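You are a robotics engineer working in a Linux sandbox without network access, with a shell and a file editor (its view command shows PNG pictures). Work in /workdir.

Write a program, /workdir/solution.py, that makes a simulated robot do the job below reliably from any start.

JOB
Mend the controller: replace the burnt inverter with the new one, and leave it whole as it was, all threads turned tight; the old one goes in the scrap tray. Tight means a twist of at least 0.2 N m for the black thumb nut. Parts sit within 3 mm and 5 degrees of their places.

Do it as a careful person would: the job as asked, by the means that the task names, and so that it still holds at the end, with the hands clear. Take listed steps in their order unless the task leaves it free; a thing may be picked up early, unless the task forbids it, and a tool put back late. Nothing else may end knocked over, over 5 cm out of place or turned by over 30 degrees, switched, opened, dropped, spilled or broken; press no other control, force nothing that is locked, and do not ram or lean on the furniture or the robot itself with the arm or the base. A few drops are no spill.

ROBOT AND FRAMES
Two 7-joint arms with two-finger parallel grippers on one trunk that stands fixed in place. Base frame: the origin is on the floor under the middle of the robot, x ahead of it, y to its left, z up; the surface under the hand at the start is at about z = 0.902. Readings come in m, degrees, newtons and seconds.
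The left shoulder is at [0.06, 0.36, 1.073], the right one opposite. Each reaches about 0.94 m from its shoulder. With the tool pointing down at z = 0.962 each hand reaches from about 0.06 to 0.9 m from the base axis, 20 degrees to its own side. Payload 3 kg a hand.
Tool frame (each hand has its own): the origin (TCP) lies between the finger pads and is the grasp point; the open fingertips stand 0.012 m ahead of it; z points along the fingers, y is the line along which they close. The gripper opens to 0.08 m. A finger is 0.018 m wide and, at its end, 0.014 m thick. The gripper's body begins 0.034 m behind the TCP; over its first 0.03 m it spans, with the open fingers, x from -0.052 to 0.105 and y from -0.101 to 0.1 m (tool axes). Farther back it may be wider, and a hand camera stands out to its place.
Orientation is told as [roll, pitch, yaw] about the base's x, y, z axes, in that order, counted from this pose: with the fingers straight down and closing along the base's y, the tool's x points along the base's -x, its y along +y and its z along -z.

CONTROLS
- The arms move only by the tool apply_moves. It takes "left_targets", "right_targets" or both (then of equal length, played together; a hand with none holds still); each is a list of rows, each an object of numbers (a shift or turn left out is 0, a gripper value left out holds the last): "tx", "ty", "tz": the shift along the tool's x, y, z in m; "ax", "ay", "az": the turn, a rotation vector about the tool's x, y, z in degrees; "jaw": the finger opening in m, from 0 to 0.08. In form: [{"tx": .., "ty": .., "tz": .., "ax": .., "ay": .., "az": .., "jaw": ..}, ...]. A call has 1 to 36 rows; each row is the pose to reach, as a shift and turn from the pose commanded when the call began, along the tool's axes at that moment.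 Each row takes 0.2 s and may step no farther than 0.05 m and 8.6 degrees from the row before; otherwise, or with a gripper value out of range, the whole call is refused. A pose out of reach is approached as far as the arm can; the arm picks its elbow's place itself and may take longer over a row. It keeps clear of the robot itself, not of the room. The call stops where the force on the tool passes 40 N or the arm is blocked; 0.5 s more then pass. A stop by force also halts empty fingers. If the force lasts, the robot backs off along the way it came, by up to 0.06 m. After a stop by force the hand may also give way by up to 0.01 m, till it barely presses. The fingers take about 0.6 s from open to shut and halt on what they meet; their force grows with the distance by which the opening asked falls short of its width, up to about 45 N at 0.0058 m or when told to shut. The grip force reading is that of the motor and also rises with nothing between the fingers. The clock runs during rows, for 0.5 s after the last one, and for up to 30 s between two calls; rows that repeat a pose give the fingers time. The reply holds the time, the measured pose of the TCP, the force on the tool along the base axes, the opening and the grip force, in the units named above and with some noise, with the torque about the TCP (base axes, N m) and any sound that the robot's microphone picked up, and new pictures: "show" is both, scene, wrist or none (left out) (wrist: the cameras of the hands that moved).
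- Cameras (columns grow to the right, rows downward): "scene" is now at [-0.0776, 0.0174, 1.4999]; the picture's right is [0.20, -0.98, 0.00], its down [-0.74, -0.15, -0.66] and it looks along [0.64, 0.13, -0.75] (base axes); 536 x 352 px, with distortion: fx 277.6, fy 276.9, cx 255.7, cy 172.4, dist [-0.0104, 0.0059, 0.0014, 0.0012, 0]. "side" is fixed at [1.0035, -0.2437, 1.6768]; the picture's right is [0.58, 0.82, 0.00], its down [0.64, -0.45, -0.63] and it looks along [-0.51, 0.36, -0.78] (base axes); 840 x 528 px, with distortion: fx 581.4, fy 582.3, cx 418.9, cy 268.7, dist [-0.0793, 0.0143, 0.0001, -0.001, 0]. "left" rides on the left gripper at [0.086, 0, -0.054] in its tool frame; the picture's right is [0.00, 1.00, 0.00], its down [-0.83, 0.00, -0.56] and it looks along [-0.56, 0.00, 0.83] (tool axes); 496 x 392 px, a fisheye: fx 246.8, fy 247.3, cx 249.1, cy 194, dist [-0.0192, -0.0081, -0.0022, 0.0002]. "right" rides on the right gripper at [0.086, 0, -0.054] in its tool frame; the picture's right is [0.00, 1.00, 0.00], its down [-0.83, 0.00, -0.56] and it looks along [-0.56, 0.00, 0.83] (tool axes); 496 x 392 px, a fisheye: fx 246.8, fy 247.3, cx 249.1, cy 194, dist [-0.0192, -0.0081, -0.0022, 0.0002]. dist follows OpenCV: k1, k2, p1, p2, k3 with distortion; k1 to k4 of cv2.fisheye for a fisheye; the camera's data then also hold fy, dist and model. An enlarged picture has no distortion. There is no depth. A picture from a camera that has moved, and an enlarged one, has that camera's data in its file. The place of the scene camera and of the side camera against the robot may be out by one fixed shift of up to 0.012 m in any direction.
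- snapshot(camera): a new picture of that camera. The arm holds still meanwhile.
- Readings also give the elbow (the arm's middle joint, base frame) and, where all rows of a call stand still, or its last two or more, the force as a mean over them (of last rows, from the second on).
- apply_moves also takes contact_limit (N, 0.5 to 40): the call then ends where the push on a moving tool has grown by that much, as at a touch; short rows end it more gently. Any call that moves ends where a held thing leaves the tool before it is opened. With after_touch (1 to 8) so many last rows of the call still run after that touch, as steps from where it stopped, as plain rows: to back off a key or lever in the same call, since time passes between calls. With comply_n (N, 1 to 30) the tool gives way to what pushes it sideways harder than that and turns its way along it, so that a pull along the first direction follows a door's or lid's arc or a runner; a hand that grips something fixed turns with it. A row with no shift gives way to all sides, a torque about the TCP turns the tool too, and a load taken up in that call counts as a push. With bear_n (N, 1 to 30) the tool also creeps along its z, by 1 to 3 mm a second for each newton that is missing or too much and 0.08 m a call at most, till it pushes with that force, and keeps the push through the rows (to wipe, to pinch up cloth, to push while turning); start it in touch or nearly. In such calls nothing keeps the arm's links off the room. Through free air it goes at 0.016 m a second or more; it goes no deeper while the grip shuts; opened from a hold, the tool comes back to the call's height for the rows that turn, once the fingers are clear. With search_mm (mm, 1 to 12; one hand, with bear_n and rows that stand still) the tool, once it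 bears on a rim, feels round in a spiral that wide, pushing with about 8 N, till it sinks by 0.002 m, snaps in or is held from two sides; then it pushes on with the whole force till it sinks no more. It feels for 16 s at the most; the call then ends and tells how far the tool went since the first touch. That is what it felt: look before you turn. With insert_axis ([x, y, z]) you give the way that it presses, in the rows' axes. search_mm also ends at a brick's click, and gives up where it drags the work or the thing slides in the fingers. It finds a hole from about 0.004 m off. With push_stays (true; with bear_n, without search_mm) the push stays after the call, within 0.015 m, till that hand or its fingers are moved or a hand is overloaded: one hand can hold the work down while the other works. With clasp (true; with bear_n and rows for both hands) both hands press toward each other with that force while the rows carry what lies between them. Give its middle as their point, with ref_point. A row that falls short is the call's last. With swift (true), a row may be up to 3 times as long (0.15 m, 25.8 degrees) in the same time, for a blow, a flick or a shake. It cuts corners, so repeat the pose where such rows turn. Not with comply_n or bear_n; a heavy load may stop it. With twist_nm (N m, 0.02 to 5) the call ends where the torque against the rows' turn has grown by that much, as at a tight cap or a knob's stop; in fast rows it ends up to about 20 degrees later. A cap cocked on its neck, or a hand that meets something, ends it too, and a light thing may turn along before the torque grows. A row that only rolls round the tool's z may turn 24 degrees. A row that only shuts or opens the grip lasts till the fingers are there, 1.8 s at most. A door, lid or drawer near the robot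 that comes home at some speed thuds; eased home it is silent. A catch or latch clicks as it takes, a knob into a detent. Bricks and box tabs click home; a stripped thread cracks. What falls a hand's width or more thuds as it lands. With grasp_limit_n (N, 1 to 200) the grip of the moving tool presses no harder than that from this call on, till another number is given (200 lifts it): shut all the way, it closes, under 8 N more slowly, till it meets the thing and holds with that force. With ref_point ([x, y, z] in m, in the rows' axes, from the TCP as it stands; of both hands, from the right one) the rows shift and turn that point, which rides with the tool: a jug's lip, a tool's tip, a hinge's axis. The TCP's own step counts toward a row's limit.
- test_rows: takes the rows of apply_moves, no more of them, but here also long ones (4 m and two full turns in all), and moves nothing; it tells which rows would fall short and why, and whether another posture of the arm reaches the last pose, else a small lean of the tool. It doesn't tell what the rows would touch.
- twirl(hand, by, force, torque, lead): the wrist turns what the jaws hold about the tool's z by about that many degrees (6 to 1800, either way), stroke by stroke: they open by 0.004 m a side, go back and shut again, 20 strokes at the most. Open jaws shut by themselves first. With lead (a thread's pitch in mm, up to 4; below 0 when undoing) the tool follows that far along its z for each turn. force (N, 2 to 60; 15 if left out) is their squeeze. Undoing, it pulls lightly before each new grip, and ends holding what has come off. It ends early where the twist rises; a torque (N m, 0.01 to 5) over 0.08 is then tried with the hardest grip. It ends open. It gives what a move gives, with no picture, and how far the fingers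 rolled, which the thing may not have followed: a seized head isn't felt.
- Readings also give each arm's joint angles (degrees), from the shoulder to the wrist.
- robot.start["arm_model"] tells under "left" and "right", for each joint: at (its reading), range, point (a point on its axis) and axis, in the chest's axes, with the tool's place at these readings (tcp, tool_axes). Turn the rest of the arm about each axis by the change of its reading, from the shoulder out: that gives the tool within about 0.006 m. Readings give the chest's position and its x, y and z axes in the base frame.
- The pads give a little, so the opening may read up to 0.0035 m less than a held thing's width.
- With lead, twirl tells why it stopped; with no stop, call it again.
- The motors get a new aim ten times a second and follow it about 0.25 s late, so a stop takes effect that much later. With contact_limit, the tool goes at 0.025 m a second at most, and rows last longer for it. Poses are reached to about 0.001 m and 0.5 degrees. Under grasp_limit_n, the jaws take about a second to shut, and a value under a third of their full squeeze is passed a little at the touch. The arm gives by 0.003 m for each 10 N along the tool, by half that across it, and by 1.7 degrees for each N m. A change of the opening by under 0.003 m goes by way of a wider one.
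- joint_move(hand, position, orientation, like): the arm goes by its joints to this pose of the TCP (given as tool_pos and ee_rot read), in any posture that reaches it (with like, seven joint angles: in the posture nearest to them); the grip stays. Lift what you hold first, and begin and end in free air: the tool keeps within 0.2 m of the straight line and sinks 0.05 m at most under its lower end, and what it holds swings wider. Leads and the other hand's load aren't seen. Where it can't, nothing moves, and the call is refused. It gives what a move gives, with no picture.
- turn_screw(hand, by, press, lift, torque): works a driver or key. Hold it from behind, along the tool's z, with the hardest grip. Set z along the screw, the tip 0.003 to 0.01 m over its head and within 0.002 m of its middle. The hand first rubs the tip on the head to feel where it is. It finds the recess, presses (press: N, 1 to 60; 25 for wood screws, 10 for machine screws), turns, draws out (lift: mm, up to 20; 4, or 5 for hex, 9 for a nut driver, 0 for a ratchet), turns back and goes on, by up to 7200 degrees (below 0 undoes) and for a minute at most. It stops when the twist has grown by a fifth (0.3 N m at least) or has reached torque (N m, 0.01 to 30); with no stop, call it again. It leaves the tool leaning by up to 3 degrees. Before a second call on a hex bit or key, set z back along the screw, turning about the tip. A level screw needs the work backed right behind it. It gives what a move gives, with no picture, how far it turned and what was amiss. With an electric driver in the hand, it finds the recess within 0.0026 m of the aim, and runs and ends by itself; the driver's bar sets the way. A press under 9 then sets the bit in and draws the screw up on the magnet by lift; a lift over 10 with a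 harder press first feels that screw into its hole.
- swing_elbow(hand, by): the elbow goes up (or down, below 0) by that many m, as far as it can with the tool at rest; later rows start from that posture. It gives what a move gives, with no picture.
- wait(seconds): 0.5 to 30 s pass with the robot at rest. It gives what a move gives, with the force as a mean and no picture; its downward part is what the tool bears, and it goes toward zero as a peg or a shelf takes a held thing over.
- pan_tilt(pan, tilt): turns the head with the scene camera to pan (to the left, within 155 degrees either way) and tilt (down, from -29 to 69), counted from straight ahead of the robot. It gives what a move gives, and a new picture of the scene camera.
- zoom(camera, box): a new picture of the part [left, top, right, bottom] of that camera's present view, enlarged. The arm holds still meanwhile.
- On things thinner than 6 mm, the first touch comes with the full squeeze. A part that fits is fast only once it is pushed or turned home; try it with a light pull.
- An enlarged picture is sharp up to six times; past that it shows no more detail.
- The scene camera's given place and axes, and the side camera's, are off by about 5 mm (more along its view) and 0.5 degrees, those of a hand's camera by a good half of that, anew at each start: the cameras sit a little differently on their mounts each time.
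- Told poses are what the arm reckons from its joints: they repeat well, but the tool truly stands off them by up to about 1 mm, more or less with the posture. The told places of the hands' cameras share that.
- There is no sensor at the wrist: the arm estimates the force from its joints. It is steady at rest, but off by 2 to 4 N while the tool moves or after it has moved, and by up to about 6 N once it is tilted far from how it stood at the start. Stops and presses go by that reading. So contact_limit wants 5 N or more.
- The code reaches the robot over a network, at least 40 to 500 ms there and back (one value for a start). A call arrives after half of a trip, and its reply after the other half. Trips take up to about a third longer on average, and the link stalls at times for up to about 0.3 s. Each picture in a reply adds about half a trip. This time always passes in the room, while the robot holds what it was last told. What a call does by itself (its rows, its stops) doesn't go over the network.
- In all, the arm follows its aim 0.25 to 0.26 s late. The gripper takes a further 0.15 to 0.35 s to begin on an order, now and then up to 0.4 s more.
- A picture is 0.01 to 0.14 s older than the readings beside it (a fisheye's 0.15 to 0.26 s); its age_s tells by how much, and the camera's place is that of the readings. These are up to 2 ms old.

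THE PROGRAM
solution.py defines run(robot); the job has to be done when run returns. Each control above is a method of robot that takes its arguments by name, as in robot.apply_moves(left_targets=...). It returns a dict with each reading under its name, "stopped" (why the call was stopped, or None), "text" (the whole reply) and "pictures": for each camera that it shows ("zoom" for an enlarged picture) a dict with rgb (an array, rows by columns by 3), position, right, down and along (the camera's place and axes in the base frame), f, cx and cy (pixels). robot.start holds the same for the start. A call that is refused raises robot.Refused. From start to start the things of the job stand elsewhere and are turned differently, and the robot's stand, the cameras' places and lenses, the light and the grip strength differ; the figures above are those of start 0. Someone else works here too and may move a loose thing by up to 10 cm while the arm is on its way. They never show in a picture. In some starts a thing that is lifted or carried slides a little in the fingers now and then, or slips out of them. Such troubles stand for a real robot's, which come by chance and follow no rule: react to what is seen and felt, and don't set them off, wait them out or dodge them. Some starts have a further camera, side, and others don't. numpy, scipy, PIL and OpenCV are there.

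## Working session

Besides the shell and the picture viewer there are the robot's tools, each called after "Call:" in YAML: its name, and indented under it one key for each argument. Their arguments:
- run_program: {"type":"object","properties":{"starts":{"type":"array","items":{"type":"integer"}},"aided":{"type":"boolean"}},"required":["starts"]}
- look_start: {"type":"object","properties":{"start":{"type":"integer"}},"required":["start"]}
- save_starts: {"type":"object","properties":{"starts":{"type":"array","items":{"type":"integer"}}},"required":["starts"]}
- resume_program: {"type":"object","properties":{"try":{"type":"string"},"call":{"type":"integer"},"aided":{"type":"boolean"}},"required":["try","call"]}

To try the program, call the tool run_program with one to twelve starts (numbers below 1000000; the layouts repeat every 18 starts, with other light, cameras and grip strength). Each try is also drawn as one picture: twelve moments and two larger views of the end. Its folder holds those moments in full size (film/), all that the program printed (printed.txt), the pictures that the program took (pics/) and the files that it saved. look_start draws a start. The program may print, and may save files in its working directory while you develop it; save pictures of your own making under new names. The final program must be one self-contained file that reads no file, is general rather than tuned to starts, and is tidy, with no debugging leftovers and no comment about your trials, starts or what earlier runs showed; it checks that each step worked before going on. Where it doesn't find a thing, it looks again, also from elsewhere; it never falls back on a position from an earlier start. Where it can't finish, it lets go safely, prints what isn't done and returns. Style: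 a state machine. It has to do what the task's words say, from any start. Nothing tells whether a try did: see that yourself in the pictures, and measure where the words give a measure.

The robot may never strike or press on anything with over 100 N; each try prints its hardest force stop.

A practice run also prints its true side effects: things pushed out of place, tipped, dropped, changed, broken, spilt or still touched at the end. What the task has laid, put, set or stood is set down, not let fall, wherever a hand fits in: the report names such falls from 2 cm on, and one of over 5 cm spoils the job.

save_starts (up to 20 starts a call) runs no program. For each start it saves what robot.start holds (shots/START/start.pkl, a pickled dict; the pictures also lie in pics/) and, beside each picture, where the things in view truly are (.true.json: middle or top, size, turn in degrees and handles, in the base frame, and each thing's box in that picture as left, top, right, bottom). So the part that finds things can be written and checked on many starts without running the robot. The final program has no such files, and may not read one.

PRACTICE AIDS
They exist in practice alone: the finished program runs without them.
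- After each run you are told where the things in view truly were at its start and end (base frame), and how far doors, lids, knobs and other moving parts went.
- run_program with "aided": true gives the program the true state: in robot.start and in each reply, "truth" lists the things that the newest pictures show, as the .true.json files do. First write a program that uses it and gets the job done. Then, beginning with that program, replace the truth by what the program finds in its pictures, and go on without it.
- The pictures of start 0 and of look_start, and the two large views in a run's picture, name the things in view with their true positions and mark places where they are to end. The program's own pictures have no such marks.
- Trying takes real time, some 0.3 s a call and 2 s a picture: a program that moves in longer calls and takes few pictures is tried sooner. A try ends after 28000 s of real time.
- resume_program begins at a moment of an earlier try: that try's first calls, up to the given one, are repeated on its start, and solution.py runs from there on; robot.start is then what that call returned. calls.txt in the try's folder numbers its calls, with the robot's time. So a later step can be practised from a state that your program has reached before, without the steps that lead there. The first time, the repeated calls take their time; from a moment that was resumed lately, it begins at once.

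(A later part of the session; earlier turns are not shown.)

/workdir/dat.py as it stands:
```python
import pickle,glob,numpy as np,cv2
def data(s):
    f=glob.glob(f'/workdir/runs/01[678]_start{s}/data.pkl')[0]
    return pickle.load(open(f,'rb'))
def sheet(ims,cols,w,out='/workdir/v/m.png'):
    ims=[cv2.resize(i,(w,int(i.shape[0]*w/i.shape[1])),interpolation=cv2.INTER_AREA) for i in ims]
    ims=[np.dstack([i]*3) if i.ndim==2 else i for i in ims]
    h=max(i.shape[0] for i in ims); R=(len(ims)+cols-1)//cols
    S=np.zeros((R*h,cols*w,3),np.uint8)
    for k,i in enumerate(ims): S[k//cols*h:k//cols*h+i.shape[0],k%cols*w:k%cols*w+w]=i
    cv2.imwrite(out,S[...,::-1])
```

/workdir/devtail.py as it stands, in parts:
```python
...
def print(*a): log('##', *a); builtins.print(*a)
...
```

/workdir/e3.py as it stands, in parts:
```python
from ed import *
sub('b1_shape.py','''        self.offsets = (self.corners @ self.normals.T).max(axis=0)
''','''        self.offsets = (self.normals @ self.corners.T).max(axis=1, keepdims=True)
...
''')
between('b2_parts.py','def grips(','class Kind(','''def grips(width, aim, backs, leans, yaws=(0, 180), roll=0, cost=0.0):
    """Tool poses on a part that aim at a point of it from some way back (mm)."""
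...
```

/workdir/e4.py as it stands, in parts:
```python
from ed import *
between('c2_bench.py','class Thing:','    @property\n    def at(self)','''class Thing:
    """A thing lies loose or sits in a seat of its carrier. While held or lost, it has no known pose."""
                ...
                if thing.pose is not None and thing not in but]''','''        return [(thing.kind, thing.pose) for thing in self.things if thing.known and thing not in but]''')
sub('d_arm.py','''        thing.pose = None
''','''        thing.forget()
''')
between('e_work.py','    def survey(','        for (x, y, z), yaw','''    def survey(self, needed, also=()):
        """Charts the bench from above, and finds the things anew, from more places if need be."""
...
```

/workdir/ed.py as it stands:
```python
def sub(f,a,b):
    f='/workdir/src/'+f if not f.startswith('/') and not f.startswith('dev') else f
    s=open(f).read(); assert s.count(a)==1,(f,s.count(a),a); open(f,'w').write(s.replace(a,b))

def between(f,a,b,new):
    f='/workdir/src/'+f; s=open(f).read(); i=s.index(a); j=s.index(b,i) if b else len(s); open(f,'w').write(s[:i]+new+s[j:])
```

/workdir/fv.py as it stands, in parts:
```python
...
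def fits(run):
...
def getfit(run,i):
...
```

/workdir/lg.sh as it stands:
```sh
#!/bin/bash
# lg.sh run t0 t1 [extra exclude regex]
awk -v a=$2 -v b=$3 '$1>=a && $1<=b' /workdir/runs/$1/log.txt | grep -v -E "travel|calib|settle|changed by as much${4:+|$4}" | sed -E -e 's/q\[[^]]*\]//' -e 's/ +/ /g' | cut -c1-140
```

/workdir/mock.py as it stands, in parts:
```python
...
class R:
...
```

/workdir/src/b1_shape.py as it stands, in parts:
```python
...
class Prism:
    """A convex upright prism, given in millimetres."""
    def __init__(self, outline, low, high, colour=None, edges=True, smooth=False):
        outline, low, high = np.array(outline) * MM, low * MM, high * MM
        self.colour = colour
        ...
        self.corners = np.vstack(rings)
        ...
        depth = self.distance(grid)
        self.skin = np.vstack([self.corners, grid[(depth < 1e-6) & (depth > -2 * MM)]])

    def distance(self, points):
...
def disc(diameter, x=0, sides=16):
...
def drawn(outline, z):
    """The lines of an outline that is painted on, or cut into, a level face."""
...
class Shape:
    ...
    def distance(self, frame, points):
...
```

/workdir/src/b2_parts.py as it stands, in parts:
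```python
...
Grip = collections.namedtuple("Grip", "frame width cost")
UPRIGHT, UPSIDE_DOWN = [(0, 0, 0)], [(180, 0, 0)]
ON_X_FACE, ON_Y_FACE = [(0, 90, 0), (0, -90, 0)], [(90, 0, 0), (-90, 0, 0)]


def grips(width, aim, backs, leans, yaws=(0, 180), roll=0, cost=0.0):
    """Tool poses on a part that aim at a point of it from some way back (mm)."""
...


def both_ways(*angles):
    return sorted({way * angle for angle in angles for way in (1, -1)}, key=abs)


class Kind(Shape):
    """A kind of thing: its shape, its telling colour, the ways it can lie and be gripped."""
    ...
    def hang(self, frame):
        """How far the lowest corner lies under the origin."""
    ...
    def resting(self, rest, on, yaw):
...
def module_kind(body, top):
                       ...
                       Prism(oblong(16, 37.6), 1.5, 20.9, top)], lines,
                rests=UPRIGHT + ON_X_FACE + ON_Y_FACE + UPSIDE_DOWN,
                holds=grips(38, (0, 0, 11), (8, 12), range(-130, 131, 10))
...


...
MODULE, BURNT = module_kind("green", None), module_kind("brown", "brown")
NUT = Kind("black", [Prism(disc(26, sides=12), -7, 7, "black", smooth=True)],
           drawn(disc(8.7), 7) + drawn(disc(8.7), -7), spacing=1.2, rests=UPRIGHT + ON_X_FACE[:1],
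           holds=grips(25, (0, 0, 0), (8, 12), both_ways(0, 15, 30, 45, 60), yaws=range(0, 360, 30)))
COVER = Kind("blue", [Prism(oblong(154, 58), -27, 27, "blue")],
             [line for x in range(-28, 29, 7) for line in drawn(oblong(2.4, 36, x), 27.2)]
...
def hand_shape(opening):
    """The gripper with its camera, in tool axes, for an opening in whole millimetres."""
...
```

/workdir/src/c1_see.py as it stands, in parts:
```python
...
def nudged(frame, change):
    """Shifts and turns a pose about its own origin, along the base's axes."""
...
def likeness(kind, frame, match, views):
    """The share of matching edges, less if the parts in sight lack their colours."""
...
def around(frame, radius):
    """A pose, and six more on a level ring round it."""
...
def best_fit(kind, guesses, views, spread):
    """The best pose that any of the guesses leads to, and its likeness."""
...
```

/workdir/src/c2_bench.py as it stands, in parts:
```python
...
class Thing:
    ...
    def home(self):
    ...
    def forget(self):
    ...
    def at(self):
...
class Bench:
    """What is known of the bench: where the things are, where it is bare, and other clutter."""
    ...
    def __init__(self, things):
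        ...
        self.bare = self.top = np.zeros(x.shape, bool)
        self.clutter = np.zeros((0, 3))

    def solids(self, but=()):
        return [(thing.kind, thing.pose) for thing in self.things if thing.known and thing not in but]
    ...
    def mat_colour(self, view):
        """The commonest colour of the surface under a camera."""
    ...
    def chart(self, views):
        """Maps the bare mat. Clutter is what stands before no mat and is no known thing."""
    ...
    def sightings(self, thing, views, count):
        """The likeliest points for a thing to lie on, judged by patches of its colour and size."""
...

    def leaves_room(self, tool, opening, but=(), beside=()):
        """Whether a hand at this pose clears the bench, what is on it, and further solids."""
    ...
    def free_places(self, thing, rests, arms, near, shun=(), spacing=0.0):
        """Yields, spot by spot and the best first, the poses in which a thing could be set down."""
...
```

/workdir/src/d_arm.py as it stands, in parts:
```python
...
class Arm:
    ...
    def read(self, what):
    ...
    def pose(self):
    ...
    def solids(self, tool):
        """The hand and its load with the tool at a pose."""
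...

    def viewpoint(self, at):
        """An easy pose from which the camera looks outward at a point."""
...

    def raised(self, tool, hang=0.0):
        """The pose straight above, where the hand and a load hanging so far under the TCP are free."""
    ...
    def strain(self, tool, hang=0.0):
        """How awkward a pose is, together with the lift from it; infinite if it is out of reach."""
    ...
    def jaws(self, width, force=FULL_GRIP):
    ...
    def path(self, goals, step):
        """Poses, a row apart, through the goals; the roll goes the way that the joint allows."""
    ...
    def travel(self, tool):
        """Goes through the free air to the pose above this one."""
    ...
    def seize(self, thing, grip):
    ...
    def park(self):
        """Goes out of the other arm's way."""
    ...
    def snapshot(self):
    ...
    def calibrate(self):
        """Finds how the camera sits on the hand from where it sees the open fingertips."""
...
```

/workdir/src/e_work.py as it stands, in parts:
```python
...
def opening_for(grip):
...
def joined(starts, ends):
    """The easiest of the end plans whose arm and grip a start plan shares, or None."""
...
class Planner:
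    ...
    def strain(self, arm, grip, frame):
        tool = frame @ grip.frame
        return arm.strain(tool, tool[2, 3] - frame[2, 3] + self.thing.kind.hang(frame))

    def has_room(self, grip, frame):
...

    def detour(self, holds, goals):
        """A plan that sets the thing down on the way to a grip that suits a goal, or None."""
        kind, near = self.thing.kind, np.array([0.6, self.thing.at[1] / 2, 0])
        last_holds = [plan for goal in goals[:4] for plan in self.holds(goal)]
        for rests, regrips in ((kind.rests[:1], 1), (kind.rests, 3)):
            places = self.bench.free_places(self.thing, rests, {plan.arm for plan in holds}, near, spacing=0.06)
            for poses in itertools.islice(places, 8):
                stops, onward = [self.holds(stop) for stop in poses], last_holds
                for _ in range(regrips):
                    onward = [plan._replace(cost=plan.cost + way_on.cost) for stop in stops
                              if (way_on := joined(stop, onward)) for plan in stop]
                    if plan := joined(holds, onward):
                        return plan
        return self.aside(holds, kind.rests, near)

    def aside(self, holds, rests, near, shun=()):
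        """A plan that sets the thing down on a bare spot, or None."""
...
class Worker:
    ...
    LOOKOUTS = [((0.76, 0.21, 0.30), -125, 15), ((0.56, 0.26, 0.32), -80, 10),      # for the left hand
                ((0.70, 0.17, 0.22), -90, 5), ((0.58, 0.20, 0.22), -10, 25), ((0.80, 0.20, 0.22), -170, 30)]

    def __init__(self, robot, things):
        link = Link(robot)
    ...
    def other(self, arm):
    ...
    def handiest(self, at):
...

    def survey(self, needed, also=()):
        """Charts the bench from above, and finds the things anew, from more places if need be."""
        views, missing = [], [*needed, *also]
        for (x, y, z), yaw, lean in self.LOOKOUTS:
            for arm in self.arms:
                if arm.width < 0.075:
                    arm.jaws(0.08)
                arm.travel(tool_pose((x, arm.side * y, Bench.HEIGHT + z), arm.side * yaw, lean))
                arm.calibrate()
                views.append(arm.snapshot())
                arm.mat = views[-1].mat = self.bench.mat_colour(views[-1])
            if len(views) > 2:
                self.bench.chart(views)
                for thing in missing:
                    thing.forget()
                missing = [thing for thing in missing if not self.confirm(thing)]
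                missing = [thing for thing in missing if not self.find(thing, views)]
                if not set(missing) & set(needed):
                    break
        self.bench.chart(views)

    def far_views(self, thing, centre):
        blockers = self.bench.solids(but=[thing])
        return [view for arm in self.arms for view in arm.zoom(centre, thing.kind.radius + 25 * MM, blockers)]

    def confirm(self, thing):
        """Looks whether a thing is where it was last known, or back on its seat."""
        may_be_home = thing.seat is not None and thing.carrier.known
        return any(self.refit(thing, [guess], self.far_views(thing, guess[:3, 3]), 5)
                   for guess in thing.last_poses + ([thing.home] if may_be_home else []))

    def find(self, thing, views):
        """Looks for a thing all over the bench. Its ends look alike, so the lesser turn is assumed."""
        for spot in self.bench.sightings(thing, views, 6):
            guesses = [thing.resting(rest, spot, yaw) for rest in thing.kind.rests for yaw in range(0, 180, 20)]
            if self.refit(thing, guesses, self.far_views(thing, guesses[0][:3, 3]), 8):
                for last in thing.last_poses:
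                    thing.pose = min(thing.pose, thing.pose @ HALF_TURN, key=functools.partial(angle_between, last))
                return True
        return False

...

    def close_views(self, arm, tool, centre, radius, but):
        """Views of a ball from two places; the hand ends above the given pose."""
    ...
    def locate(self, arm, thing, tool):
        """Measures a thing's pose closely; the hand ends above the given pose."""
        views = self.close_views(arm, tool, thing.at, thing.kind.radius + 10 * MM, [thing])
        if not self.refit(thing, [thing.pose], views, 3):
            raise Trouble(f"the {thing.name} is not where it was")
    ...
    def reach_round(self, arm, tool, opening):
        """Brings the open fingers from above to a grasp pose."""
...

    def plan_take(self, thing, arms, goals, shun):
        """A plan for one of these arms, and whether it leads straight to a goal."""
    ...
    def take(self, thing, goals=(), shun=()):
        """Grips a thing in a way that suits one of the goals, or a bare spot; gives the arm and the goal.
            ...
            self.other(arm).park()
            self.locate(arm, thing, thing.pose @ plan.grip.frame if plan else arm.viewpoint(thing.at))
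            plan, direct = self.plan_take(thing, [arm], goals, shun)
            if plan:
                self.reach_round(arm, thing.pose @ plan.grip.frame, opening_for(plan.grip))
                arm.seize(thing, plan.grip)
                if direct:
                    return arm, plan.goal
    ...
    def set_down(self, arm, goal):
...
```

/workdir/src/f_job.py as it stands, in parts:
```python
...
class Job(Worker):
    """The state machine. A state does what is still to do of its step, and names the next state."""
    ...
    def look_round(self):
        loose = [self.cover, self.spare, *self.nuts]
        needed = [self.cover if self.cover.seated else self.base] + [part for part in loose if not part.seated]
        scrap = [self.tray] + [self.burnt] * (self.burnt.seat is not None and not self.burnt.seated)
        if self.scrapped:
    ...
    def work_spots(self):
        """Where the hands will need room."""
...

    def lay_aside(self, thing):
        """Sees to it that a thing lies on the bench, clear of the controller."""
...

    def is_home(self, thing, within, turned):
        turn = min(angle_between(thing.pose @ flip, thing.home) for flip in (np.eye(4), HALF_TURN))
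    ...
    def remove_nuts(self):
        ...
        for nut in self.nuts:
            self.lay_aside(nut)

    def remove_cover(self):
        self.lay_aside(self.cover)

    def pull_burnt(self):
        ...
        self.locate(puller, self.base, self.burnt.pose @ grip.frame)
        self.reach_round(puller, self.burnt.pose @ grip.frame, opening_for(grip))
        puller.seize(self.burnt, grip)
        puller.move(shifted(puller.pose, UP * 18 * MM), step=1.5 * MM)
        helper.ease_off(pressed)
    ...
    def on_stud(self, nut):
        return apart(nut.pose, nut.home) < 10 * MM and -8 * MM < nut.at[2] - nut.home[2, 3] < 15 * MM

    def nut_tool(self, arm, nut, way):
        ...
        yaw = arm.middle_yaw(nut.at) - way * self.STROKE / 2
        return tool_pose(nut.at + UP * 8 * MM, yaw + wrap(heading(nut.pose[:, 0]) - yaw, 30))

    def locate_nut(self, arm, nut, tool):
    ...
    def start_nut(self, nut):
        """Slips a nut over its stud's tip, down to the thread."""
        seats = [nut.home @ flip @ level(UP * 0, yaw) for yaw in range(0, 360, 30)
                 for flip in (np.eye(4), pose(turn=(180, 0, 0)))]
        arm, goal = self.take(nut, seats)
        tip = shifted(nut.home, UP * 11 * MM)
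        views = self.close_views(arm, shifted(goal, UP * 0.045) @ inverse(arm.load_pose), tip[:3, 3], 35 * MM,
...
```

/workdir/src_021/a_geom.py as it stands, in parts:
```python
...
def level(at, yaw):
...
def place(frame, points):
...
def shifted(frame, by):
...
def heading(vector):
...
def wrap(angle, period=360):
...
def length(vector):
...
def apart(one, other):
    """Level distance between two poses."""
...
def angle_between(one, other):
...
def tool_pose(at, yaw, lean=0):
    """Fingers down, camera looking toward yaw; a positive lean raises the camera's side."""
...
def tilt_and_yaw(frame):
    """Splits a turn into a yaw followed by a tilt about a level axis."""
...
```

```bash
cd /workdir && ./lg.sh 022_start34 604 700 "load" | head -30; cat mock.py
```

```text
 604.0 ## plug the new inverter in: the new inverter slipped out of the fingers
 607.0 let_go l (575.2 2.6 1069.5 y-150.3 t29.8) w13.1 F[-1.1 -0.5 -0.3]
 627.8 fit#74 BASE n7 v2 (651.2 134.9 895.7 y70.8 t0.0) like 0.46 err [ 1.24 -1.09 -6.31] yaw -109.0 tilt 0
 627.8 fit#75 COVER n7 v2 (589.9 -138.8 925.6 y90.5 t0.1) like 0.61 err [-0.14 0.17 -3.36] yaw -90.0 tilt 0
 627.8 fit#76 COVER n1 v2 (589.9 -138.8 925.6 y90.5 t0.1) like 0.61 err [-0.14 0.17 -3.36] yaw -90.0 tilt 0
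 627.8 fit#77 MODULE n7 v2 (850.7 87.5 923.2 y-61.4 t0.0) like 0.01 err [193.67 -67.52 -25.83] yaw -109.0 tilt 0
 627.8 fit#78 MODULE n1 v2 (851.1 87.9 926.7 y-61.8 t2.0) like 0.01 err [194.05 -67.12 -22.25] yaw -109.0 tilt 0
 627.8 fit#79 MODULE n7 v2 (651.8 122.6 947.8 y71.2 t0.0) like 0.14 err [ -5.22 -32.41 -1.24] yaw -109.0 tilt 0
 627.8 fit#80 MODULE n1 v2 (650.3 120.1 940.9 y71.1 t2.8) like 0.13 err [ -6.68 -34.92 -8.07] yaw -109.0 tilt 0
 627.8 fit#81 NUT n7 v2 (587.1 275.9 905.1 y63.5 t0.0) like 0.42 err [ 0.13 0.88 -3.87] yaw 92.0 tilt 0
 627.8 fit#82 NUT n1 v2 (587.5 276.0 905.6 y63.2 t4.7) like 0.44 err [ 0.55 1.04 -3.41] yaw 92.0 tilt 0
 627.8 fit#83 NUT n7 v2 (572.4 196.2 906.0 y147.2 t0.0) like 0.42 err [-0.63 0.15 -2.98] yaw 178.0 tilt 0
 627.8 fit#84 NUT n1 v2 (572.6 195.6 906.4 y147.9 t5.1) like 0.42 err [-0.44 -0.35 -2.63] yaw 178.0 tilt 0
 627.8 fit#85 TRAY n7 v2 (710.0 -115.0 914.5 y89.7 t0.0) like 0.66 err [ 0.03 0.02 -4.45] yaw -90.0 tilt 0
 627.8 fit#86 HOLDER n7 v2 (700.6 290.8 905.4 y90.0 t0.0) like 0.51 err [ 0.63 0.76 -3.61] yaw -90.0 tilt 0
 627.8 fit#87 MODULE n54 v2 (620.6 25.7 918.1 y118.5 t90.0) like 0.48 err [ 0.6 0.74 -2.88] yaw 119.0 tilt 90
 627.8 fit#88 MODULE n1 v2 (620.7 25.8 918.2 y119.6 t89.3) like 0.50 err [ 0.66 0.8 -2.82] yaw 119.0 tilt 90
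 627.8 STATE plug the new inverter in cpu 75
 671.5 fit#89 MODULE n7 v2 (619.2 25.3 919.7 y-61.1 t90.0) like 0.55 err [-0.81 0.26 -1.33] yaw 119.0 tilt 90
 671.5 fit#90 MODULE n1 v2 (619.6 25.5 919.8 y-60.8 t88.8) like 0.57 err [-0.44 0.47 -1.21] yaw 119.0 tilt 90
 696.6 lower l (620.3 25.1 937.1 y-151.1 t14.6) w28.5 F[-1.5 0.4 1.6]
from fv import *
import json
class R:
    def __init__(s,i): s.start=pickle.load(open(f'/workdir/shots/{i}/start.pkl','rb'))
def truth(i):
    T={}
    for f in glob.glob(f'/workdir/shots/{i}/**/*.true.json',recursive=True):
        d=json.load(open(f)); d=d if isinstance(d,list) else d.get('things',d)
        for t in d: T[t['name']]=t
    return T
def restore(run,k):
    J=Job(R(int(run.split('start')[1])%18)); B=J.bench
    B.bare,B.top,B.clutter,ts=pickle.load(open(f'/workdir/runs/{run}/bench{k}.pkl','rb'))
    for t,s in zip(B.things,ts): t.seated,t.loose_pose,t.seat=s
    return J
def chartim(B):
    H=np.zeros(B.top.shape); np.maximum.at(H.ravel(),B.look_up(np.arange(H.size).reshape(H.shape),B.clutter),B.clutter[:,2]-.902)
    return cv2.resize(np.uint8(np.dstack([np.where(H>0,60+H*2200,0),B.bare*120,B.top*80+(B.relief()[...,2]-.902)*1700]))[::-1,::-1],None,fx=2,fy=2,interpolation=0)
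```

```bash
cd /workdir && cat vis.py | head -12; cat > /tmp/a.py <<'E'
import sys; sys.path.insert(0,'/workdir')
from mock import *
B=level(np.array([651.2,134.9,895.7])*MM,70.8)
for lean in (60,-60):
  for yaw in (-119.9,):
    t=tool_pose(np.array([720.7,47.5,936])*MM,yaw,lean); print(t[:3,2])
    for d in (0,8,12,16,20):
        tt=t@pose((0,0,d*MM)); print(d,(hand_shape(29).distance(tt,place(B,BASE.skin)).min()*1000).round(1),end='; ')
    print()
E
python /tmp/a.py
```

```text
import glob
for f in sorted(glob.glob('/workdir/src/*.py')): exec(compile(open(f).read(),f,'exec'))
from dat import *
from scipy import optimize
np.set_printoptions(precision=2,suppress=True,linewidth=160)
def over(view,items,scale=1):
    im=cv2.resize(np.uint8(view.rgb),None,fx=scale,fy=scale,interpolation=cv2.INTER_CUBIC)
    for k,(sh,fr) in enumerate(items):
        p,n=view.edges(sh,fr)
        for u in view.project(place(fr,p)): cv2.circle(im,tuple(np.int32(((u+.5)*scale-.5)*16)),20,[(255,255,0),(255,0,255),(0,255,255),(255,80,0)][k%4],-1,cv2.LINE_AA,4)
    return im
def tr(d,n): return [t for t in d['truth'] if t['name']==n]
[ 0.43  0.75 -0.5 ]
0 9.4; 8 9.3; 12 8.0; 16 6.6; 20 5.1; 
[-0.43 -0.75 -0.5 ]
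0 4.5; 8 1.4; 12 0.0; 16 -1.4; 20 -3.0; 
```

```bash
cd /workdir; ./lg.sh 022_start23 846 900 "load| n1 " | head -24; tail -3 runs/022_start23/printed.txt | cut -c1-200; ls runs/022_start23/pics | grep -E "left|right" | grep png | tr '\n' ' '; cat dat.py | head -30
```

```text
 846.3 ## INJECT thumb nut (617.3 86.2 1051.7 y81.7 t0.1)
 849.9 ## do the nuts up tight: the thumb nut slipped out of the fingers
 853.3 let_go l (617.0 86.4 1080.3 y-68.3 t0.2) w13.1 F[-0.1 -0.3 -1. ]
 874.1 fit#100 COVER n7 v2 (630.4 108.8 952.6 y142.0 t0.0) like 0.62 err [-0.59 -0.24 -0.43] yaw -38.0 tilt 0
 874.1 fit#101 NUT n7 v2 (594.2 276.3 907.2 y87.9 t0.0) like 0.01 err [-22.81 190.28 -79.75] yaw 141.0 tilt 0
 874.1 fit#103 NUT n7 v2 (598.9 132.9 985.1 y128.4 t0.0) like 0.04 err [-18.1 46.86 -1.89] yaw 141.0 tilt 0
 874.1 fit#105 NUT n7 v2 (786.6 188.6 906.3 y163.5 t0.0) like 0.34 err [ 0.63 -1.39 -2.73] yaw 69.0 tilt 180
 874.1 fit#107 TRAY n7 v2 (653.0 -69.1 918.2 y8.3 t0.0) like 0.66 err [ 0.04 -0.13 -0.82] yaw 8.0 tilt 0
 874.1 fit#108 HOLDER n7 v2 (699.5 239.7 908.9 y90.1 t0.0) like 0.60 err [-0.54 -0.33 -0.07] yaw -90.0 tilt 0
 874.1 fit#109 NUT n18 v2 (989.7 -113.2 906.9 y86.1 t0.0) like 0.21 err [ 203.69 -303.18 -2.12] yaw 69.0 tilt 180
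 874.1 STATE do the nuts up tight cpu 88
 896.4 fit#111 NUT n7 v0 (991.0 -108.5 913.7 y89.7 t35.0) like 0.00 err [ 205.02 -298.52 4.68] yaw 69.0 tilt 180
 896.4 ## do the nuts up tight: the thumb nut is not where it was
 899.3 let_go r (754.6 -172.5 1042.3 y165.2 t0.3) w79.8 F[ 1.5 0.7 -0.3]
do the nuts up tight: the thumb nut is not where it was
do the nuts up tight: the thumb nut is not where it was
Not done: do the nuts up tight; put the controller back
000_left.png 000_right.png 005_left.png 010_right.png 012_left.png 015_right.png 099_left.png 101_right.png 104_left.png 106_right.png 180_left.png 182_right.png 184_left.png 187_right.png 225_left.png 228_right.png 230_left.png 233_right.png 249_left.png 251_right.png 333_left.png 337_right.png 339_left.png 341_right.png 452_left.png 455_right.png 457_left.png 459_right.png 482_left.png 484_right.png 486_left.png 488_right.png 507_left.png 509_right.png 511_left.png 513_right.png 532_left.png 534_right.png 536_left.png 538_right.png import pickle,glob,numpy as np,cv2
def data(s):
    f=glob.glob(f'/workdir/runs/01[678]_start{s}/data.pkl')[0]
    return pickle.load(open(f,'rb'))
def sheet(ims,cols,w,out='/workdir/v/m.png'):
    ims=[cv2.resize(i,(w,int(i.shape[0]*w/i.shape[1])),interpolation=cv2.INTER_AREA) for i in ims]
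    ims=[np.dstack([i]*3) if i.ndim==2 else i for i in ims]
    h=max(i.shape[0] for i in ims); R=(len(ims)+cols-1)//cols
    S=np.zeros((R*h,cols*w,3),np.uint8)
    for k,i in enumerate(ims): S[k//cols*h:k//cols*h+i.shape[0],k%cols*w:k%cols*w+w]=i
    cv2.imwrite(out,S[...,::-1])
```

```bash
cd /workdir && cp -r src src_022 && cat > /tmp/e.py <<'E'
import sys; sys.path.insert(0,'/workdir')
from ed import *
sub('b1_shape.py','''        self.skin = np.vstack([self.corners, grid[(depth < 1e-6) & (depth > -2 * MM)]])
''','''        self.skin = np.vstack([*np.linspace(*rings, int((high - low) / (10 * MM)) + 2),
                               grid[(depth < 1e-6) & (depth > -2 * MM)]])
''')
sub('b2_parts.py','''ON_X_FACE, ON_Y_FACE = [(0, 90, 0), (0, -90, 0)], [(90, 0, 0), (-90, 0, 0)]
''','''ON_SIDE = [(0, 90, 0), (0, -90, 0), (90, 0, 0), (-90, 0, 0)]
ON_RIM = place(level((0, 0, 0), 15), ON_SIDE).tolist()
''')
between('b2_parts.py','def grips(','def both_ways','''def grips(width, aim, backs, leans, yaws=(0, 180), roll=0, asides=(0,), cost=0.0):
    """Tool poses on a part that aim at a point of it from some way back and aside (mm)."""
    point = pose(np.multiply(aim, MM), (roll, 0, 0))
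    return [Grip(point @ tool_pose((0, 0, 0), yaw, lean) @ pose((aside * MM, 0, -back * MM)), width * MM,
                 cost + abs(lean) / 60 + abs(back - backs[0]) / 5)
            for back, lean, yaw, aside in itertools.product(backs, leans, yaws, asides)]


''')
sub('b2_parts.py','rests=UPRIGHT + ON_X_FACE + ON_Y_FACE + UPSIDE_DOWN','rests=UPRIGHT + ON_SIDE + UPSIDE_DOWN')
between('b2_parts.py','NUT = Kind(','COVER = Kind','''CORNERS, FLATS = range(0, 360, 30), range(15, 360, 30)
NUT = Kind("black", [Prism(disc(26, sides=12), -3, 7, "black", smooth=True),
                     Prism(disc(16), -7, -3, "black", smooth=True)],
           drawn(disc(8.7), 7) + drawn(disc(8.7), -7), spacing=1.2, rests=UPRIGHT + ON_RIM + UPSIDE_DOWN,
           holds=grips(25, (0, 0, 0), (8,), both_ways(0, 15, 30, 45), CORNERS)
           + grips(25, (0, 0, 2), (7,), both_ways(0, 25), FLATS, asides=(5, -5), cost=2)
           + grips(25, (0, 0, 2), (10,), both_ways(45, 135), FLATS, cost=2))
''')
between('d_arm.py','    def viewpoint(','    def raised(','''    def viewpoint(self, centre, radius):
        """The easiest pose that has a ball straight ahead of the fingers."""
        tools = [tool_pose(centre, yaw, lean) @ pose((0, 0, -0.11 - radius))
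                 for lean in both_ways(0, 15, 30, 45) for yaw in range(0, 360, 30)]
        return min(tools, key=self.strain)

''')
sub('c2_bench.py','''    def leaves_room(''','''    def admits(self, thing, frame):
        """Whether a thing could be at a pose: not sunk into the bench, nor into another thing."""
        core = place(frame, 0.7 * thing.kind.skin)
        return frame[2, 3] - thing.kind.hang(frame) > self.HEIGHT - 4 * MM and all(
            np.mean(kind.distance(other, core) < 0) < 0.25 for kind, other in self.solids(but=[thing]))

    def leaves_room(''')
between('e_work.py','    def detour(','    def aside(','''    def detour(self, holds, goals):
        """A plan that sets the thing down on the shortest way to a grip that suits a goal, or None."""
        kind, near = self.thing.kind, np.array([0.6, self.thing.at[1] / 2, 0])
        last_holds = [plan for goal in goals[:4] for plan in self.holds(goal)]
        for rests, regrips in ((kind.rests[:1], 1), (kind.rests, 3)):
            places = self.bench.free_places(self.thing, rests, {plan.arm for plan in holds}, near, spacing=0.06)
            stops, onward = [self.holds(stop) for poses in itertools.islice(places, 6) for stop in poses], last_holds
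            for _ in range(regrips):
                onward = [plan._replace(cost=plan.cost + way_on.cost) for stop in stops
                          if (way_on := joined(stop, onward)) for plan in stop]
                if plan := joined(holds, onward):
                    return plan
        return self.aside(holds, kind.rests, near)

''')
between('e_work.py','    def survey(','    def close_views(','''    def survey(self, needed, also=()):
        """Charts the bench from above, and finds the things anew, from more places if need be."""
        views, missing = [], [*needed, *also]
        for lookouts in (self.LOOKOUTS[:2], self.LOOKOUTS[2:]):
            if set(missing) & set(needed):
                views += [self.look_down(arm, *lookout) for lookout in lookouts for arm in self.arms]
                missing = [thing for thing in missing if not self.confirm(thing)]
                self.bench.chart(views)
                missing = [thing for thing in missing if not self.find(thing, views)]
                for arm in self.arms:
                    arm.park()
        self.bench.chart(views)

    def look_down(self, arm, at, yaw, lean):
        if arm.width < 0.075:
            arm.jaws(0.08)
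        arm.travel(tool_pose(np.multiply(at, (1, arm.side, 1)) + UP * Bench.HEIGHT, arm.side * yaw, lean))
        arm.calibrate()
        view = arm.snapshot()
        arm.mat = view.mat = self.bench.mat_colour(view)
        return view

    def confirm(self, thing):
        """Looks whether a thing is where it was last known, or back on its seat."""
        thing.forget()
        may_be_home = thing.seat is not None and thing.carrier.known
        for guess in thing.last_poses + ([thing.home] if may_be_home else []):
            if self.refit(thing, guess, self.inspect(thing, guess[:3, 3]), 5):
                return True
        return False

    def find(self, thing, views):
        """Looks for a thing all over the bench. Its ends look alike, so the lesser turn is assumed."""
        best, most = None, self.DOUBTFUL
        for spot in self.bench.sightings(thing, views, 8):
            close = self.inspect(thing, thing.resting(np.eye(4), spot, 0)[:3, 3])
            for rest in thing.kind.rests:
                guesses = [thing.resting(rest, spot, yaw) for yaw in range(0, 180, 20)]
                frame, alike = self.fit(thing, guesses, close, 8)
                if alike > most:
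                    best, most = frame, alike
            if most > self.PLAIN:
                break
        if best is not None:
            last, *_ = *thing.last_poses, best
            thing.pose = min(best, best @ HALF_TURN, key=functools.partial(angle_between, last))
        return best is not None

    def inspect(self, thing, centre):
        """Close views of a spot where a thing may be; none if no arm gets there."""
        arm = self.handiest(centre)
        tool = arm.viewpoint(centre, thing.kind.radius)
        if arm.strain(tool) == np.inf:
            return []
        self.other(arm).park()
        return self.close_views(arm, tool, centre, thing.kind.radius + 25 * MM, [thing])

    def fit(self, thing, guesses, views, doubt):
        """The thing's best pose within some mm of a guess, and its likeness. A loose part may lean."""
        kind = thing.kind
        swing = np.degrees(MM / kind.radius)
        frame, alike = best_fit(kind, guesses, views, (doubt, doubt, 2, 0, 0, min(12, doubt * swing)))
        while kind.grips and not thing.seated:
            leans = [(0, 0), *disc(36, sides=6)] if 0.1 < alike < self.PLAIN else [(0, 0)]
            tilted, more_alike = best_fit(kind, [nudged(frame, (0, 0, 0, *lean, 0)) for lean in leans], views,
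                                          (3, 3, 5, 3 * swing, 3 * swing, 2 * swing))
            if more_alike <= 1.25 * alike:
                break
            frame, alike = tilted, more_alike
        sunk = max(0.0, Bench.HEIGHT - 1.5 * MM + kind.hang(frame) - frame[2, 3])
        return shifted(frame, UP * sunk), alike * self.bench.admits(thing, frame)

    def refit(self, thing, guess, views, doubt):
        """Takes the thing's pose from the views if they show it near a guess."""
        frame, alike = self.fit(thing, around(guess, 2.5 * doubt * MM), views, doubt)
        if alike >= thing.kind.likeness:
            thing.pose = frame
        return alike >= thing.kind.likeness

''')
sub('e_work.py','''    def __init__(self, robot, things):''','''    DOUBTFUL, PLAIN = 0.28, 0.45      # degrees of likeness

    def __init__(self, robot, things):''')
sub('e_work.py','-170, 30)]\n\n','-170, 30)]\n')
sub('e_work.py','self.refit(thing, [thing.pose], views, 3)','self.refit(thing, thing.pose, views, 3)')
sub('e_work.py','''            self.locate(arm, thing, thing.pose @ plan.grip.frame if plan else arm.viewpoint(thing.at))
''','''            tool = thing.pose @ plan.grip.frame if plan else arm.viewpoint(thing.at, thing.kind.radius)
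            self.locate(arm, thing, tool)
''')
import re
f='/workdir/src/f_job.py'; s=open(f).read(); s=re.sub(r'self\.refit\(([\w.]+), \[([^\]]+)\], ',r'self.refit(\1, \2, ',s); open(f,'w').write(s)
E
python /tmp/e.py; grep -n "refit" src/*.py | cut -c1-150
```

```text
src/e_work.py:113:            if self.refit(thing, guess, self.inspect(thing, guess[:3, 3]), 5):
src/e_work.py:158:    def refit(self, thing, guess, views, doubt):
src/e_work.py:183:        if not self.refit(thing, thing.pose, views, 3):
src/f_job.py:233:        if self.refit(part, part.home, views, 3):
src/f_job.py:236:            self.refit(self.base, self.base.pose, views, 2)
src/f_job.py:312:        if not self.refit(self.base, self.base.pose, views, 3):
src/f_job.py:330:        if not (self.refit(self.cover, self.cover.pose, views, 3)
src/f_job.py:331:                and self.refit(nut, self.cover.pose @ offset, views, 2) and self.on_stud(nut)):
src/f_job.py:401:        if not self.refit(self.cover, self.cover.pose, views, 2):
```

```bash
cd /workdir && ./lg.sh 022_start24 420 500 "load| n1 " | head -16;  ./lg.sh 022_start30 350 420 "load| n1 " | head -12
```

```text
 422.9 ## take the cover off: the cover slipped out of the fingers
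 426.2 let_go l (691.1 44.6 1047.4 y-92.1 t0.3) w13.0 F[ 0. -0.5 -2.1]
 432.6 elbow left [0.0038, 0.3852, 1.3941] [11.4, -25.0, -9.1, 121.5, -4.0, 83.6, -41.4]
 447.5 fit#39 BASE n7 v2 (701.9 48.6 906.7 y87.9 t0.0) like 0.05 err [9.87 2.61 4.75] yaw -92.0 tilt 0
 447.5 fit#40 COVER n7 v2 (689.6 46.0 953.2 y87.7 t0.0) like 0.57 err [-2.37 -0.02 0.2 ] yaw -92.0 tilt 0
 447.5 fit#42 MODULE n7 v2 (777.4 -22.3 925.6 y157.1 t0.0) like 0.43 err [-3.61 -2.32 2.55] yaw -23.0 tilt 0
 447.5 fit#44 NUT n7 v2 (613.8 91.9 904.7 y3.9 t0.0) like 0.36 err [-1.22 4.91 -4.32] yaw -84.0 tilt 180
 447.5 fit#46 NUT n7 v2 (588.5 -84.4 910.3 y-87.9 t80.6) like 0.31 err [0.45 1.57 1.33] yaw -163.0 tilt 0
 447.5 fit#48 TRAY n7 v2 (708.2 -164.8 918.6 y89.9 t0.0) like 0.56 err [-1.79 0.18 -0.42] yaw -90.0 tilt 0
 447.5 fit#49 HOLDER n7 v2 (700.0 239.4 909.7 y90.0 t0.0) like 0.52 err [-0.03 -0.56 0.69] yaw -90.0 tilt 0
 468.2 fit#50 BASE n7 v2 (691.5 45.5 901.3 y87.4 t0.0) like 0.67 err [-0.49 -0.46 -0.69] yaw -92.0 tilt 0
 468.2 STATE take the cover off cpu 42
 479.1 fit#51 COVER n7 v2 (691.2 45.0 952.1 y87.8 t0.0) like 0.83 err [-0.81 -1. -0.92] yaw -92.0 tilt 0
 486.8 lower l (690.9 44.4 973.3 y-92.4 t0.3) w70.9 F[0.9 1.1 0.8]
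 493.1 seize l (690.9 45.4 973.0 y-92.0 t0.2) w58.0 F[-1.2 -0.5 -0.9]
 499.2 fit#53 COVER n6 v1 (-0.3 -0.0 21.1 y39.1 t179.9) like 0.73 
 350.5 ## INJECT cover (664.5 41.8 995.1 y88.6 t0.1)
 353.4 ## take the cover off: the cover slipped out of the fingers
 356.1 let_go r (664.7 42.0 1036.4 y88.6 t0.1) w13.0 F[-2.1 1.3 0.1]
 365.6 elbow right [0.0011, -0.387, 1.393] [12.3, -25.7, -9.8, 122.3, -4.0, 83.1, -40.9]
 374.4 fit#44 BASE n7 v2 (660.1 40.7 899.6 y89.0 t0.0) like 0.05 err [-3.88 0.67 -2.36] yaw -91.0 tilt 0
 374.4 fit#45 COVER n7 v2 (663.3 40.8 952.0 y88.9 t0.0) like 0.58 err [-0.74 -0.17 -0.97] yaw -91.0 tilt 0
 374.4 fit#47 MODULE n7 v2 (830.7 -1.4 910.9 y8.4 t99.3) like 0.26 err [ 0.68 3.58 -12.07] yaw -65.0 tilt 0
 374.4 fit#49 NUT n7 v2 (578.9 219.4 907.7 y26.0 t0.0) like 0.49 err [-0.14 -0.58 -1.27] yaw 116.0 tilt 0
 374.4 fit#51 NUT n7 v2 (589.3 -145.6 908.4 y142.2 t0.0) like 0.43 err [-0.65 0.43 -0.62] yaw -7.0 tilt 0
 374.4 fit#53 TRAY n7 v2 (714.1 -133.5 917.1 y180.0 t0.0) like 0.59 err [-0.92 0.51 -1.89] yaw 0.0 tilt 0
 374.4 fit#54 HOLDER n7 v2 (699.3 189.7 907.9 y90.0 t0.0) like 0.61 err [-0.67 -0.32 -1.14] yaw -90.0 tilt 0
 386.3 fit#55 BASE n7 v2 (664.4 41.0 901.8 y89.0 t0.0) like 0.66 err [ 0.36 1.02 -0.22] yaw -91.0 tilt 0
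```

```bash
cd /workdir && cat > /tmp/e.py <<'E'
import sys; sys.path.insert(0,'/workdir')
from ed import *
sub('e_work.py','''            leans = [(0, 0), *disc(36, sides=6)] if 0.1 < alike < self.PLAIN else [(0, 0)]
''','''            leans = [(0, 0)] + [*disc(16 * swing, sides=6), *disc(32 * swing, sides=8)] * (0.1 < alike < 0.35)
''')
sub('f_job.py','''        loose = [self.cover, self.spare, *self.nuts]
        needed = [self.cover if self.cover.seated else self.base] + [part for part in loose if not part.seated]
''','''        needed = [self.cover] + [self.base] * (not self.cover.seated)
        needed += [part for part in (self.spare, *self.nuts) if not part.seated]
''')
E
python /tmp/e.py; cat > t9.py <<'E'
from mock import *
import time,sys
from multiprocessing import Pool
cv2.setNumThreads(1)
J=Job(R(0)); nut=J.nuts[0]; nut.seated=False
def one(a):
    run,i,t=a
    k,F,vs=getfit(run,i); spot=np.array([*t['centre'][:2],.902])+[.004,-.003,0]; out=[]; t0=time.time()
    for rest in NUT.rests:
        fr,al=J.fit(nut,[nut.resting(rest,spot,y) for y in range(0,180,20)],vs,8); out.append('%.2f/%3d/%+.0f'%(al,length(tilt_and_yaw(fr)[0]),(fr[2,3]-t['centre'][2])*1000))
    return '%s %3d true %3d: '%(run[-7:],i,t['tilt'])+' '.join(out)+' %.0fs'%(time.time()-t0)
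jobs=[];seen=set()
for r in sorted(glob.glob('runs/022_*')):
    r=r[5:]
    for i,F in enumerate(fits(r)):
        ts=[t for t in F['truth'] or [] if t['name']=='black thumb nut']
        if F['kind']=='NUT' and len(F['views'])==2 and ts and length(F['views'][0][2][:3,3]-F['views'][1][2][:3,3])<.1:
            t=min(ts,key=lambda t:length(F['guesses'][0][:3,3]-t['centre'])); key=(r,tuple(t['centre']))
            if length(F['guesses'][0][:3,3]-t['centre'])<.012 and t['centre'][2]<.93 and key not in seen: seen.add(key); jobs.append((r,i,t))
import os; print(len(jobs),os.cpu_count())
with Pool(4) as p:
    for l in p.imap(one,sorted(jobs,key=lambda j:-j[2]['tilt'])[:24]): print(l)
E
time python t9.py
```

```text
16 2multiprocessing.pool.RemoteTraceback: 
"""
Traceback (most recent call last):
  File "/workdir/t9.py", line 10, in one
    fr,al=J.fit(nut,[nut.resting(rest,spot,y) for y in range(0,180,20)],vs,8); out.append('%.2f/%3d/%+.0f'%(al,length(tilt_and_yaw(fr)[0]),(fr[2,3]-t['centre'][2])*1000))
          ~~~~~^^^^^^^^^^^^^^^^^^^^^^^^^^^^^^^^^^^^^^^^^^^^^^^^^^^^^^^^^^^^^^
  File "/workdir/src/e_work.py", line 149, in fit
    leans = [(0, 0)] + [*disc(16 * swing, sides=6), *disc(32 * swing, sides=8)] * (0.1 < alike < 0.35)
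                       ~~~~~~~~~~~~~~~~~~~~~~~~~~~~~~~~~~~~~~~~~~~~~~~~~~~~~~~~~^~~~~~~~~~~~~~~~~~~~~~
TypeError: can't multiply sequence by non-int of type 'numpy.bool'
"""

The above exception was the direct cause of the following exception:

Traceback (most recent call last):
  File "/workdir/t9.py", line 22, in <module>
    for l in p.imap(one,sorted(jobs,key=lambda j:-j[2]['tilt'])[:24]): print(l)
             ~~~~~~^^^^^^^^^^^^^^^^^^^^^^^^^^^^^^^^^^^^^^^^^^^^^^^^^^
TypeError: can't multiply sequence by non-int of type 'numpy.bool'

real	0m3.948s
user	0m5.129s
sys	0m0.708s
```

```bash
cd /workdir && python - <<'E'
from ed import *
sub('e_work.py','''            leans = [(0, 0)] + [*disc(16 * swing, sides=6), *disc(32 * swing, sides=8)] * (0.1 < alike < 0.35)
''','''            leans = [(0, 0)]
            if 0.1 < alike < 0.35:
                leans += [*disc(16 * swing, sides=6), *disc(32 * swing, sides=8)]
''')
E
sed -i 's/Pool(4)/Pool(2)/' t9.py; export OMP_NUM_THREADS=1 OPENBLAS_NUM_THREADS=1; time python t9.py
```

```text
16 2
start18 112 true 180: 0.56/  0/-1 0.00/  0/-1 0.55/  0/-1 0.52/179/+0 0.54/179/-0 0.54/  0/-0 11s
start19  42 true 180: 0.62/  0/-1 0.44/ 90/+7 0.00/  2/-1 0.00/  3/-1 0.46/ 90/+5 0.57/  0/+0 6s
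start35  40 true 180: 0.00/  0/-1 0.00/ 88/+4 0.31/ 91/+22 0.57/ 88/+4 0.00/  1/-1 0.50/  0/-1 10s
start18  11 true   0: 0.73/  0/+1 0.10/ 90/+5 0.77/  1/+1 0.09/ 90/+4 0.67/  1/+1 0.39/  0/+5 8s
start19  27 true   0: 0.55/  0/-1 0.56/  0/-1 0.08/ 90/+5 0.55/  2/-1 0.56/  1/-1 0.28/  0/+3 10s
start20  15 true   0: 0.59/  0/-1 0.58/  1/-1 0.58/  0/-1 0.58/  1/-1 0.60/  1/-1 0.32/  0/+3 11s
start22  29 true   0: 0.43/  0/+1 0.46/  3/+0 0.08/ 90/+5 0.09/ 90/+4 0.46/  2/-0 0.24/  0/+4 9s
start22  47 true   0: 0.65/  0/-1 0.65/  0/-1 0.08/ 90/+4 0.09/ 90/+6 0.65/  0/-0 0.37/  0/+4 8s
start23  11 true   0: 0.52/  0/-1 0.54/  4/-1 0.52/  0/-1 0.10/ 90/+4 0.52/  1/-1 0.27/  0/+3 10s
start24  27 true   0: 0.47/  0/-1 0.48/  2/-1 0.47/  2/-1 0.48/  1/-1 0.47/  1/-1 0.25/  0/+3 11s
start25  11 true   0: 0.66/  0/-0 0.66/  1/-0 0.09/ 90/+4 0.09/ 90/+7 0.10/ 90/+4 0.33/  0/+4 8s
start27  11 true   0: 0.63/  0/-1 0.63/  0/-1 0.63/  1/-0 0.59/  1/-0 0.60/  1/-1 0.33/  0/+3 11s
start30  28 true   0: 0.60/  0/-1 0.60/  0/-0 0.60/  0/-1 0.00/ 90/+4 0.59/  1/-0 0.31/  0/+3 9s
start31  38 true   0: 0.64/  0/-0 0.63/  1/-0 0.62/  1/-0 0.63/  0/-0 0.62/  1/-0 0.33/  0/+4 11s
start34  11 true   0: 0.75/  0/+0 0.74/  0/+0 0.74/  1/+0 0.10/ 90/+5 0.74/  1/+0 0.38/  0/+4 9s
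start34  30 true   0: 0.55/  0/-1 0.56/  1/-1 0.10/ 90/+4 0.10/ 90/+4 0.10/ 90/+4 0.29/  0/+3 8s
real	1m19.952s
user	2m25.896s
sys	0m0.453s
```

```bash
cd /workdir && python fv.py 300 022_start35 40 022_start19 42
```

```text
(no output)
```

View /workdir/v/m.png

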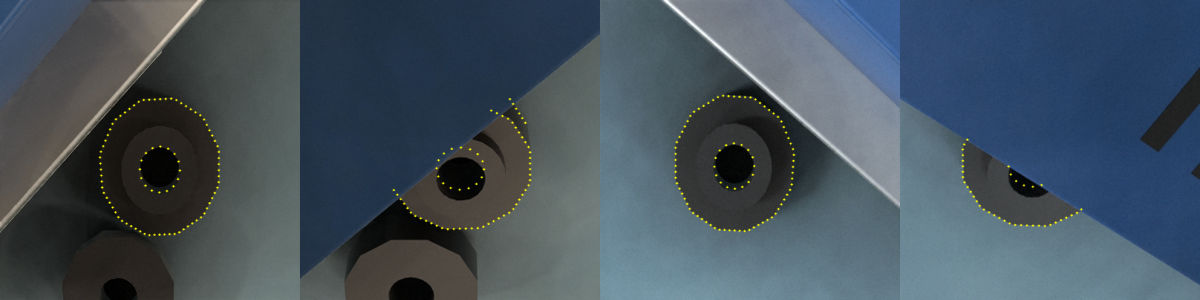

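```bash
cd /workdir && cat > /tmp/e.py <<'E'
import sys; sys.path.insert(0,'/workdir')
from ed import *
between('c2_bench.py','    def admits(','    def leaves_room(','''    def admits(self, thing, frame):
        """Whether a thing could be at a pose without being inside another."""
        core = place(frame, 0.7 * thing.kind.skin)
        return all(np.mean(kind.distance(other, core) < 0) < 0.25 for kind, other in self.solids(but=[thing]))

    def failures_near(self, tool):
        return sum(apart(tool, failed) < 15 * MM and angle_between(tool, failed) < 20 for failed in self.failed_grasps)

''')
sub('c2_bench.py','''        self.clutter = np.zeros((0, 3))

''','''        self.clutter, self.failed_grasps = np.zeros((0, 3)), []

''')
sub('e_work.py','''        return shifted(frame, UP * sunk), alike * self.bench.admits(thing, frame)
''','''        return shifted(frame, UP * sunk), alike * (1 - sunk / (7 * MM)) * self.bench.admits(thing, frame)
''')
sub('e_work.py','''        return arm.strain(tool, tool[2, 3] - frame[2, 3] + self.thing.kind.hang(frame))
''','''        hang = tool[2, 3] - frame[2, 3] + self.thing.kind.hang(frame)
        return arm.strain(tool, hang) + 2 * self.bench.failures_near(tool)
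''')
sub('e_work.py','''                self.reach_round(arm, thing.pose @ plan.grip.frame, opening_for(plan.grip))
                arm.seize(thing, plan.grip)
''','''                self.grasp(arm, thing, plan.grip)
''')
sub('e_work.py','''    def plan_take(''','''    def grasp(self, arm, thing, grip):
        tool = thing.pose @ grip.frame
        try:
            self.reach_round(arm, tool, opening_for(grip))
            arm.seize(thing, grip)
        except Trouble:
            self.bench.failed_grasps.append(tool)
            raise

    def plan_take(''')
sub('f_job.py','''        self.reach_round(puller, self.burnt.pose @ grip.frame, opening_for(grip))
        puller.seize(self.burnt, grip)
''','''        self.grasp(puller, self.burnt, grip)
''')
between('f_job.py','    def lay_aside(','    def is_home(','''    def lay_aside(self, thing, gap):
        """Sees to it that a thing lies on the bench, at least so far from the controller."""
        low = thing.at[2] - thing.kind.hang(thing.pose) < Bench.HEIGHT + 20 * MM
        if not low or BASE.distance(self.base.pose, place(thing.pose, thing.kind.skin)).min() < gap:
            arm, goal = self.take(thing, shun=self.work_spots())
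            self.set_down(arm, goal)
            self.locate(arm, thing, arm.pose)

''')
sub('f_job.py','self.lay_aside(nut)','self.lay_aside(nut, gap=-np.inf)')
sub('f_job.py','self.lay_aside(self.cover)','self.lay_aside(self.cover, gap=5 * MM)')
sub('f_job.py','''        return apart(nut.pose, nut.home) < 10 * MM and -8 * MM < nut.at[2] - nut.home[2, 3] < 15 * MM
''','''        height = nut.at[2] - nut.home[2, 3]
        return apart(nut.pose, nut.home) < 10 * MM and -8 * MM < height < 12 * MM and nut.pose[2, 2] > 0.9
''')
sub('f_job.py','''        return tool_pose(nut.at + UP * 8 * MM, yaw + wrap(heading(nut.pose[:, 0]) - yaw, 30))
''','''        height = max(0.0, nut.home[2, 3] - nut.at[2]) + 8 * MM
        return tool_pose(nut.at + UP * height, yaw + wrap(heading(nut.pose[:, 0]) - yaw, 30))
''')
sub('f_job.py','''        seats = [nut.home @ flip @ level(UP * 0, yaw) for yaw in range(0, 360, 30)
                 for flip in (np.eye(4), pose(turn=(180, 0, 0)))]
        arm, goal = self.take(nut, seats)
''','''        arm, goal = self.take(nut, [nut.home @ level((0, 0, 0), yaw) for yaw in CORNERS])
''')
E
python /tmp/e.py; grep -h -E "fit#.* NUT n7 v2" runs/02[01]*/log.txt | awk '{print $8}' | sort -n | awk '$1>975' | tr '\n' ' ' | cut -c1-900; cat t8.py
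```

```text
985.1 985.4 985.5 985.7 985.9 986.0 986.0 986.1 986.1 986.1 986.1 986.1 986.2 986.2 986.2 986.2 986.2 986.2 986.2 986.3 986.3 986.3 986.3 986.3 986.3 986.3 986.3 986.4 986.4 986.4 986.4 986.5 986.5 986.5 986.6 986.6 986.6 986.6 986.6 986.6 986.6 986.6 986.7 986.7 986.7 986.7 986.7 986.7 986.7 986.7 986.7 986.8 986.8 986.8 986.8 986.8 986.8 986.8 986.9 986.9 986.9 986.9 986.9 987.0 987.3 987.3 987.5 987.5 992.8 993.3 993.3 993.3 993.5 993.6 993.6 993.7 993.7 993.7 993.7 993.8 993.8 993.8 993.8 993.9 993.9 994.0 994.1 994.1 994.2 994.2 994.2 994.2 994.2 994.2 994.2 994.3 994.5 994.7 
from t6 import *
def drop(J,t,r,R=.16):
    B=J.bench
    while 1:
        at=np.array([*(J.base.at[:2]+rng.uniform(-R,R,2)),.902]); F=t.kind.resting(t.kind.rests[r],at,rng.uniform(0,360)); pts=place(F,t.kind.skin)
        if all(k.distance(f,pts).min()>0 for k,f in B.solids([t])) and B.look_up(B.top,pts).all() and length((B.clutter-at)[:,:2]).min()>.03: t.pose=F; return
if __name__=='__main__':
  J=restore('021_start35',6); print(chain(J,J.spare,[J.spare.home]))
  for s in (1,4,6,8,10,11,12,14,15,16,21,35):
    for r in (1,2,rng.integers(3,6)):
        J=restore(f'021_start{s}',6); t=J.spare; drop(J,t,r); print(s,r,t.at[:2],chain(J,t,[t.home]),flush=True)
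```

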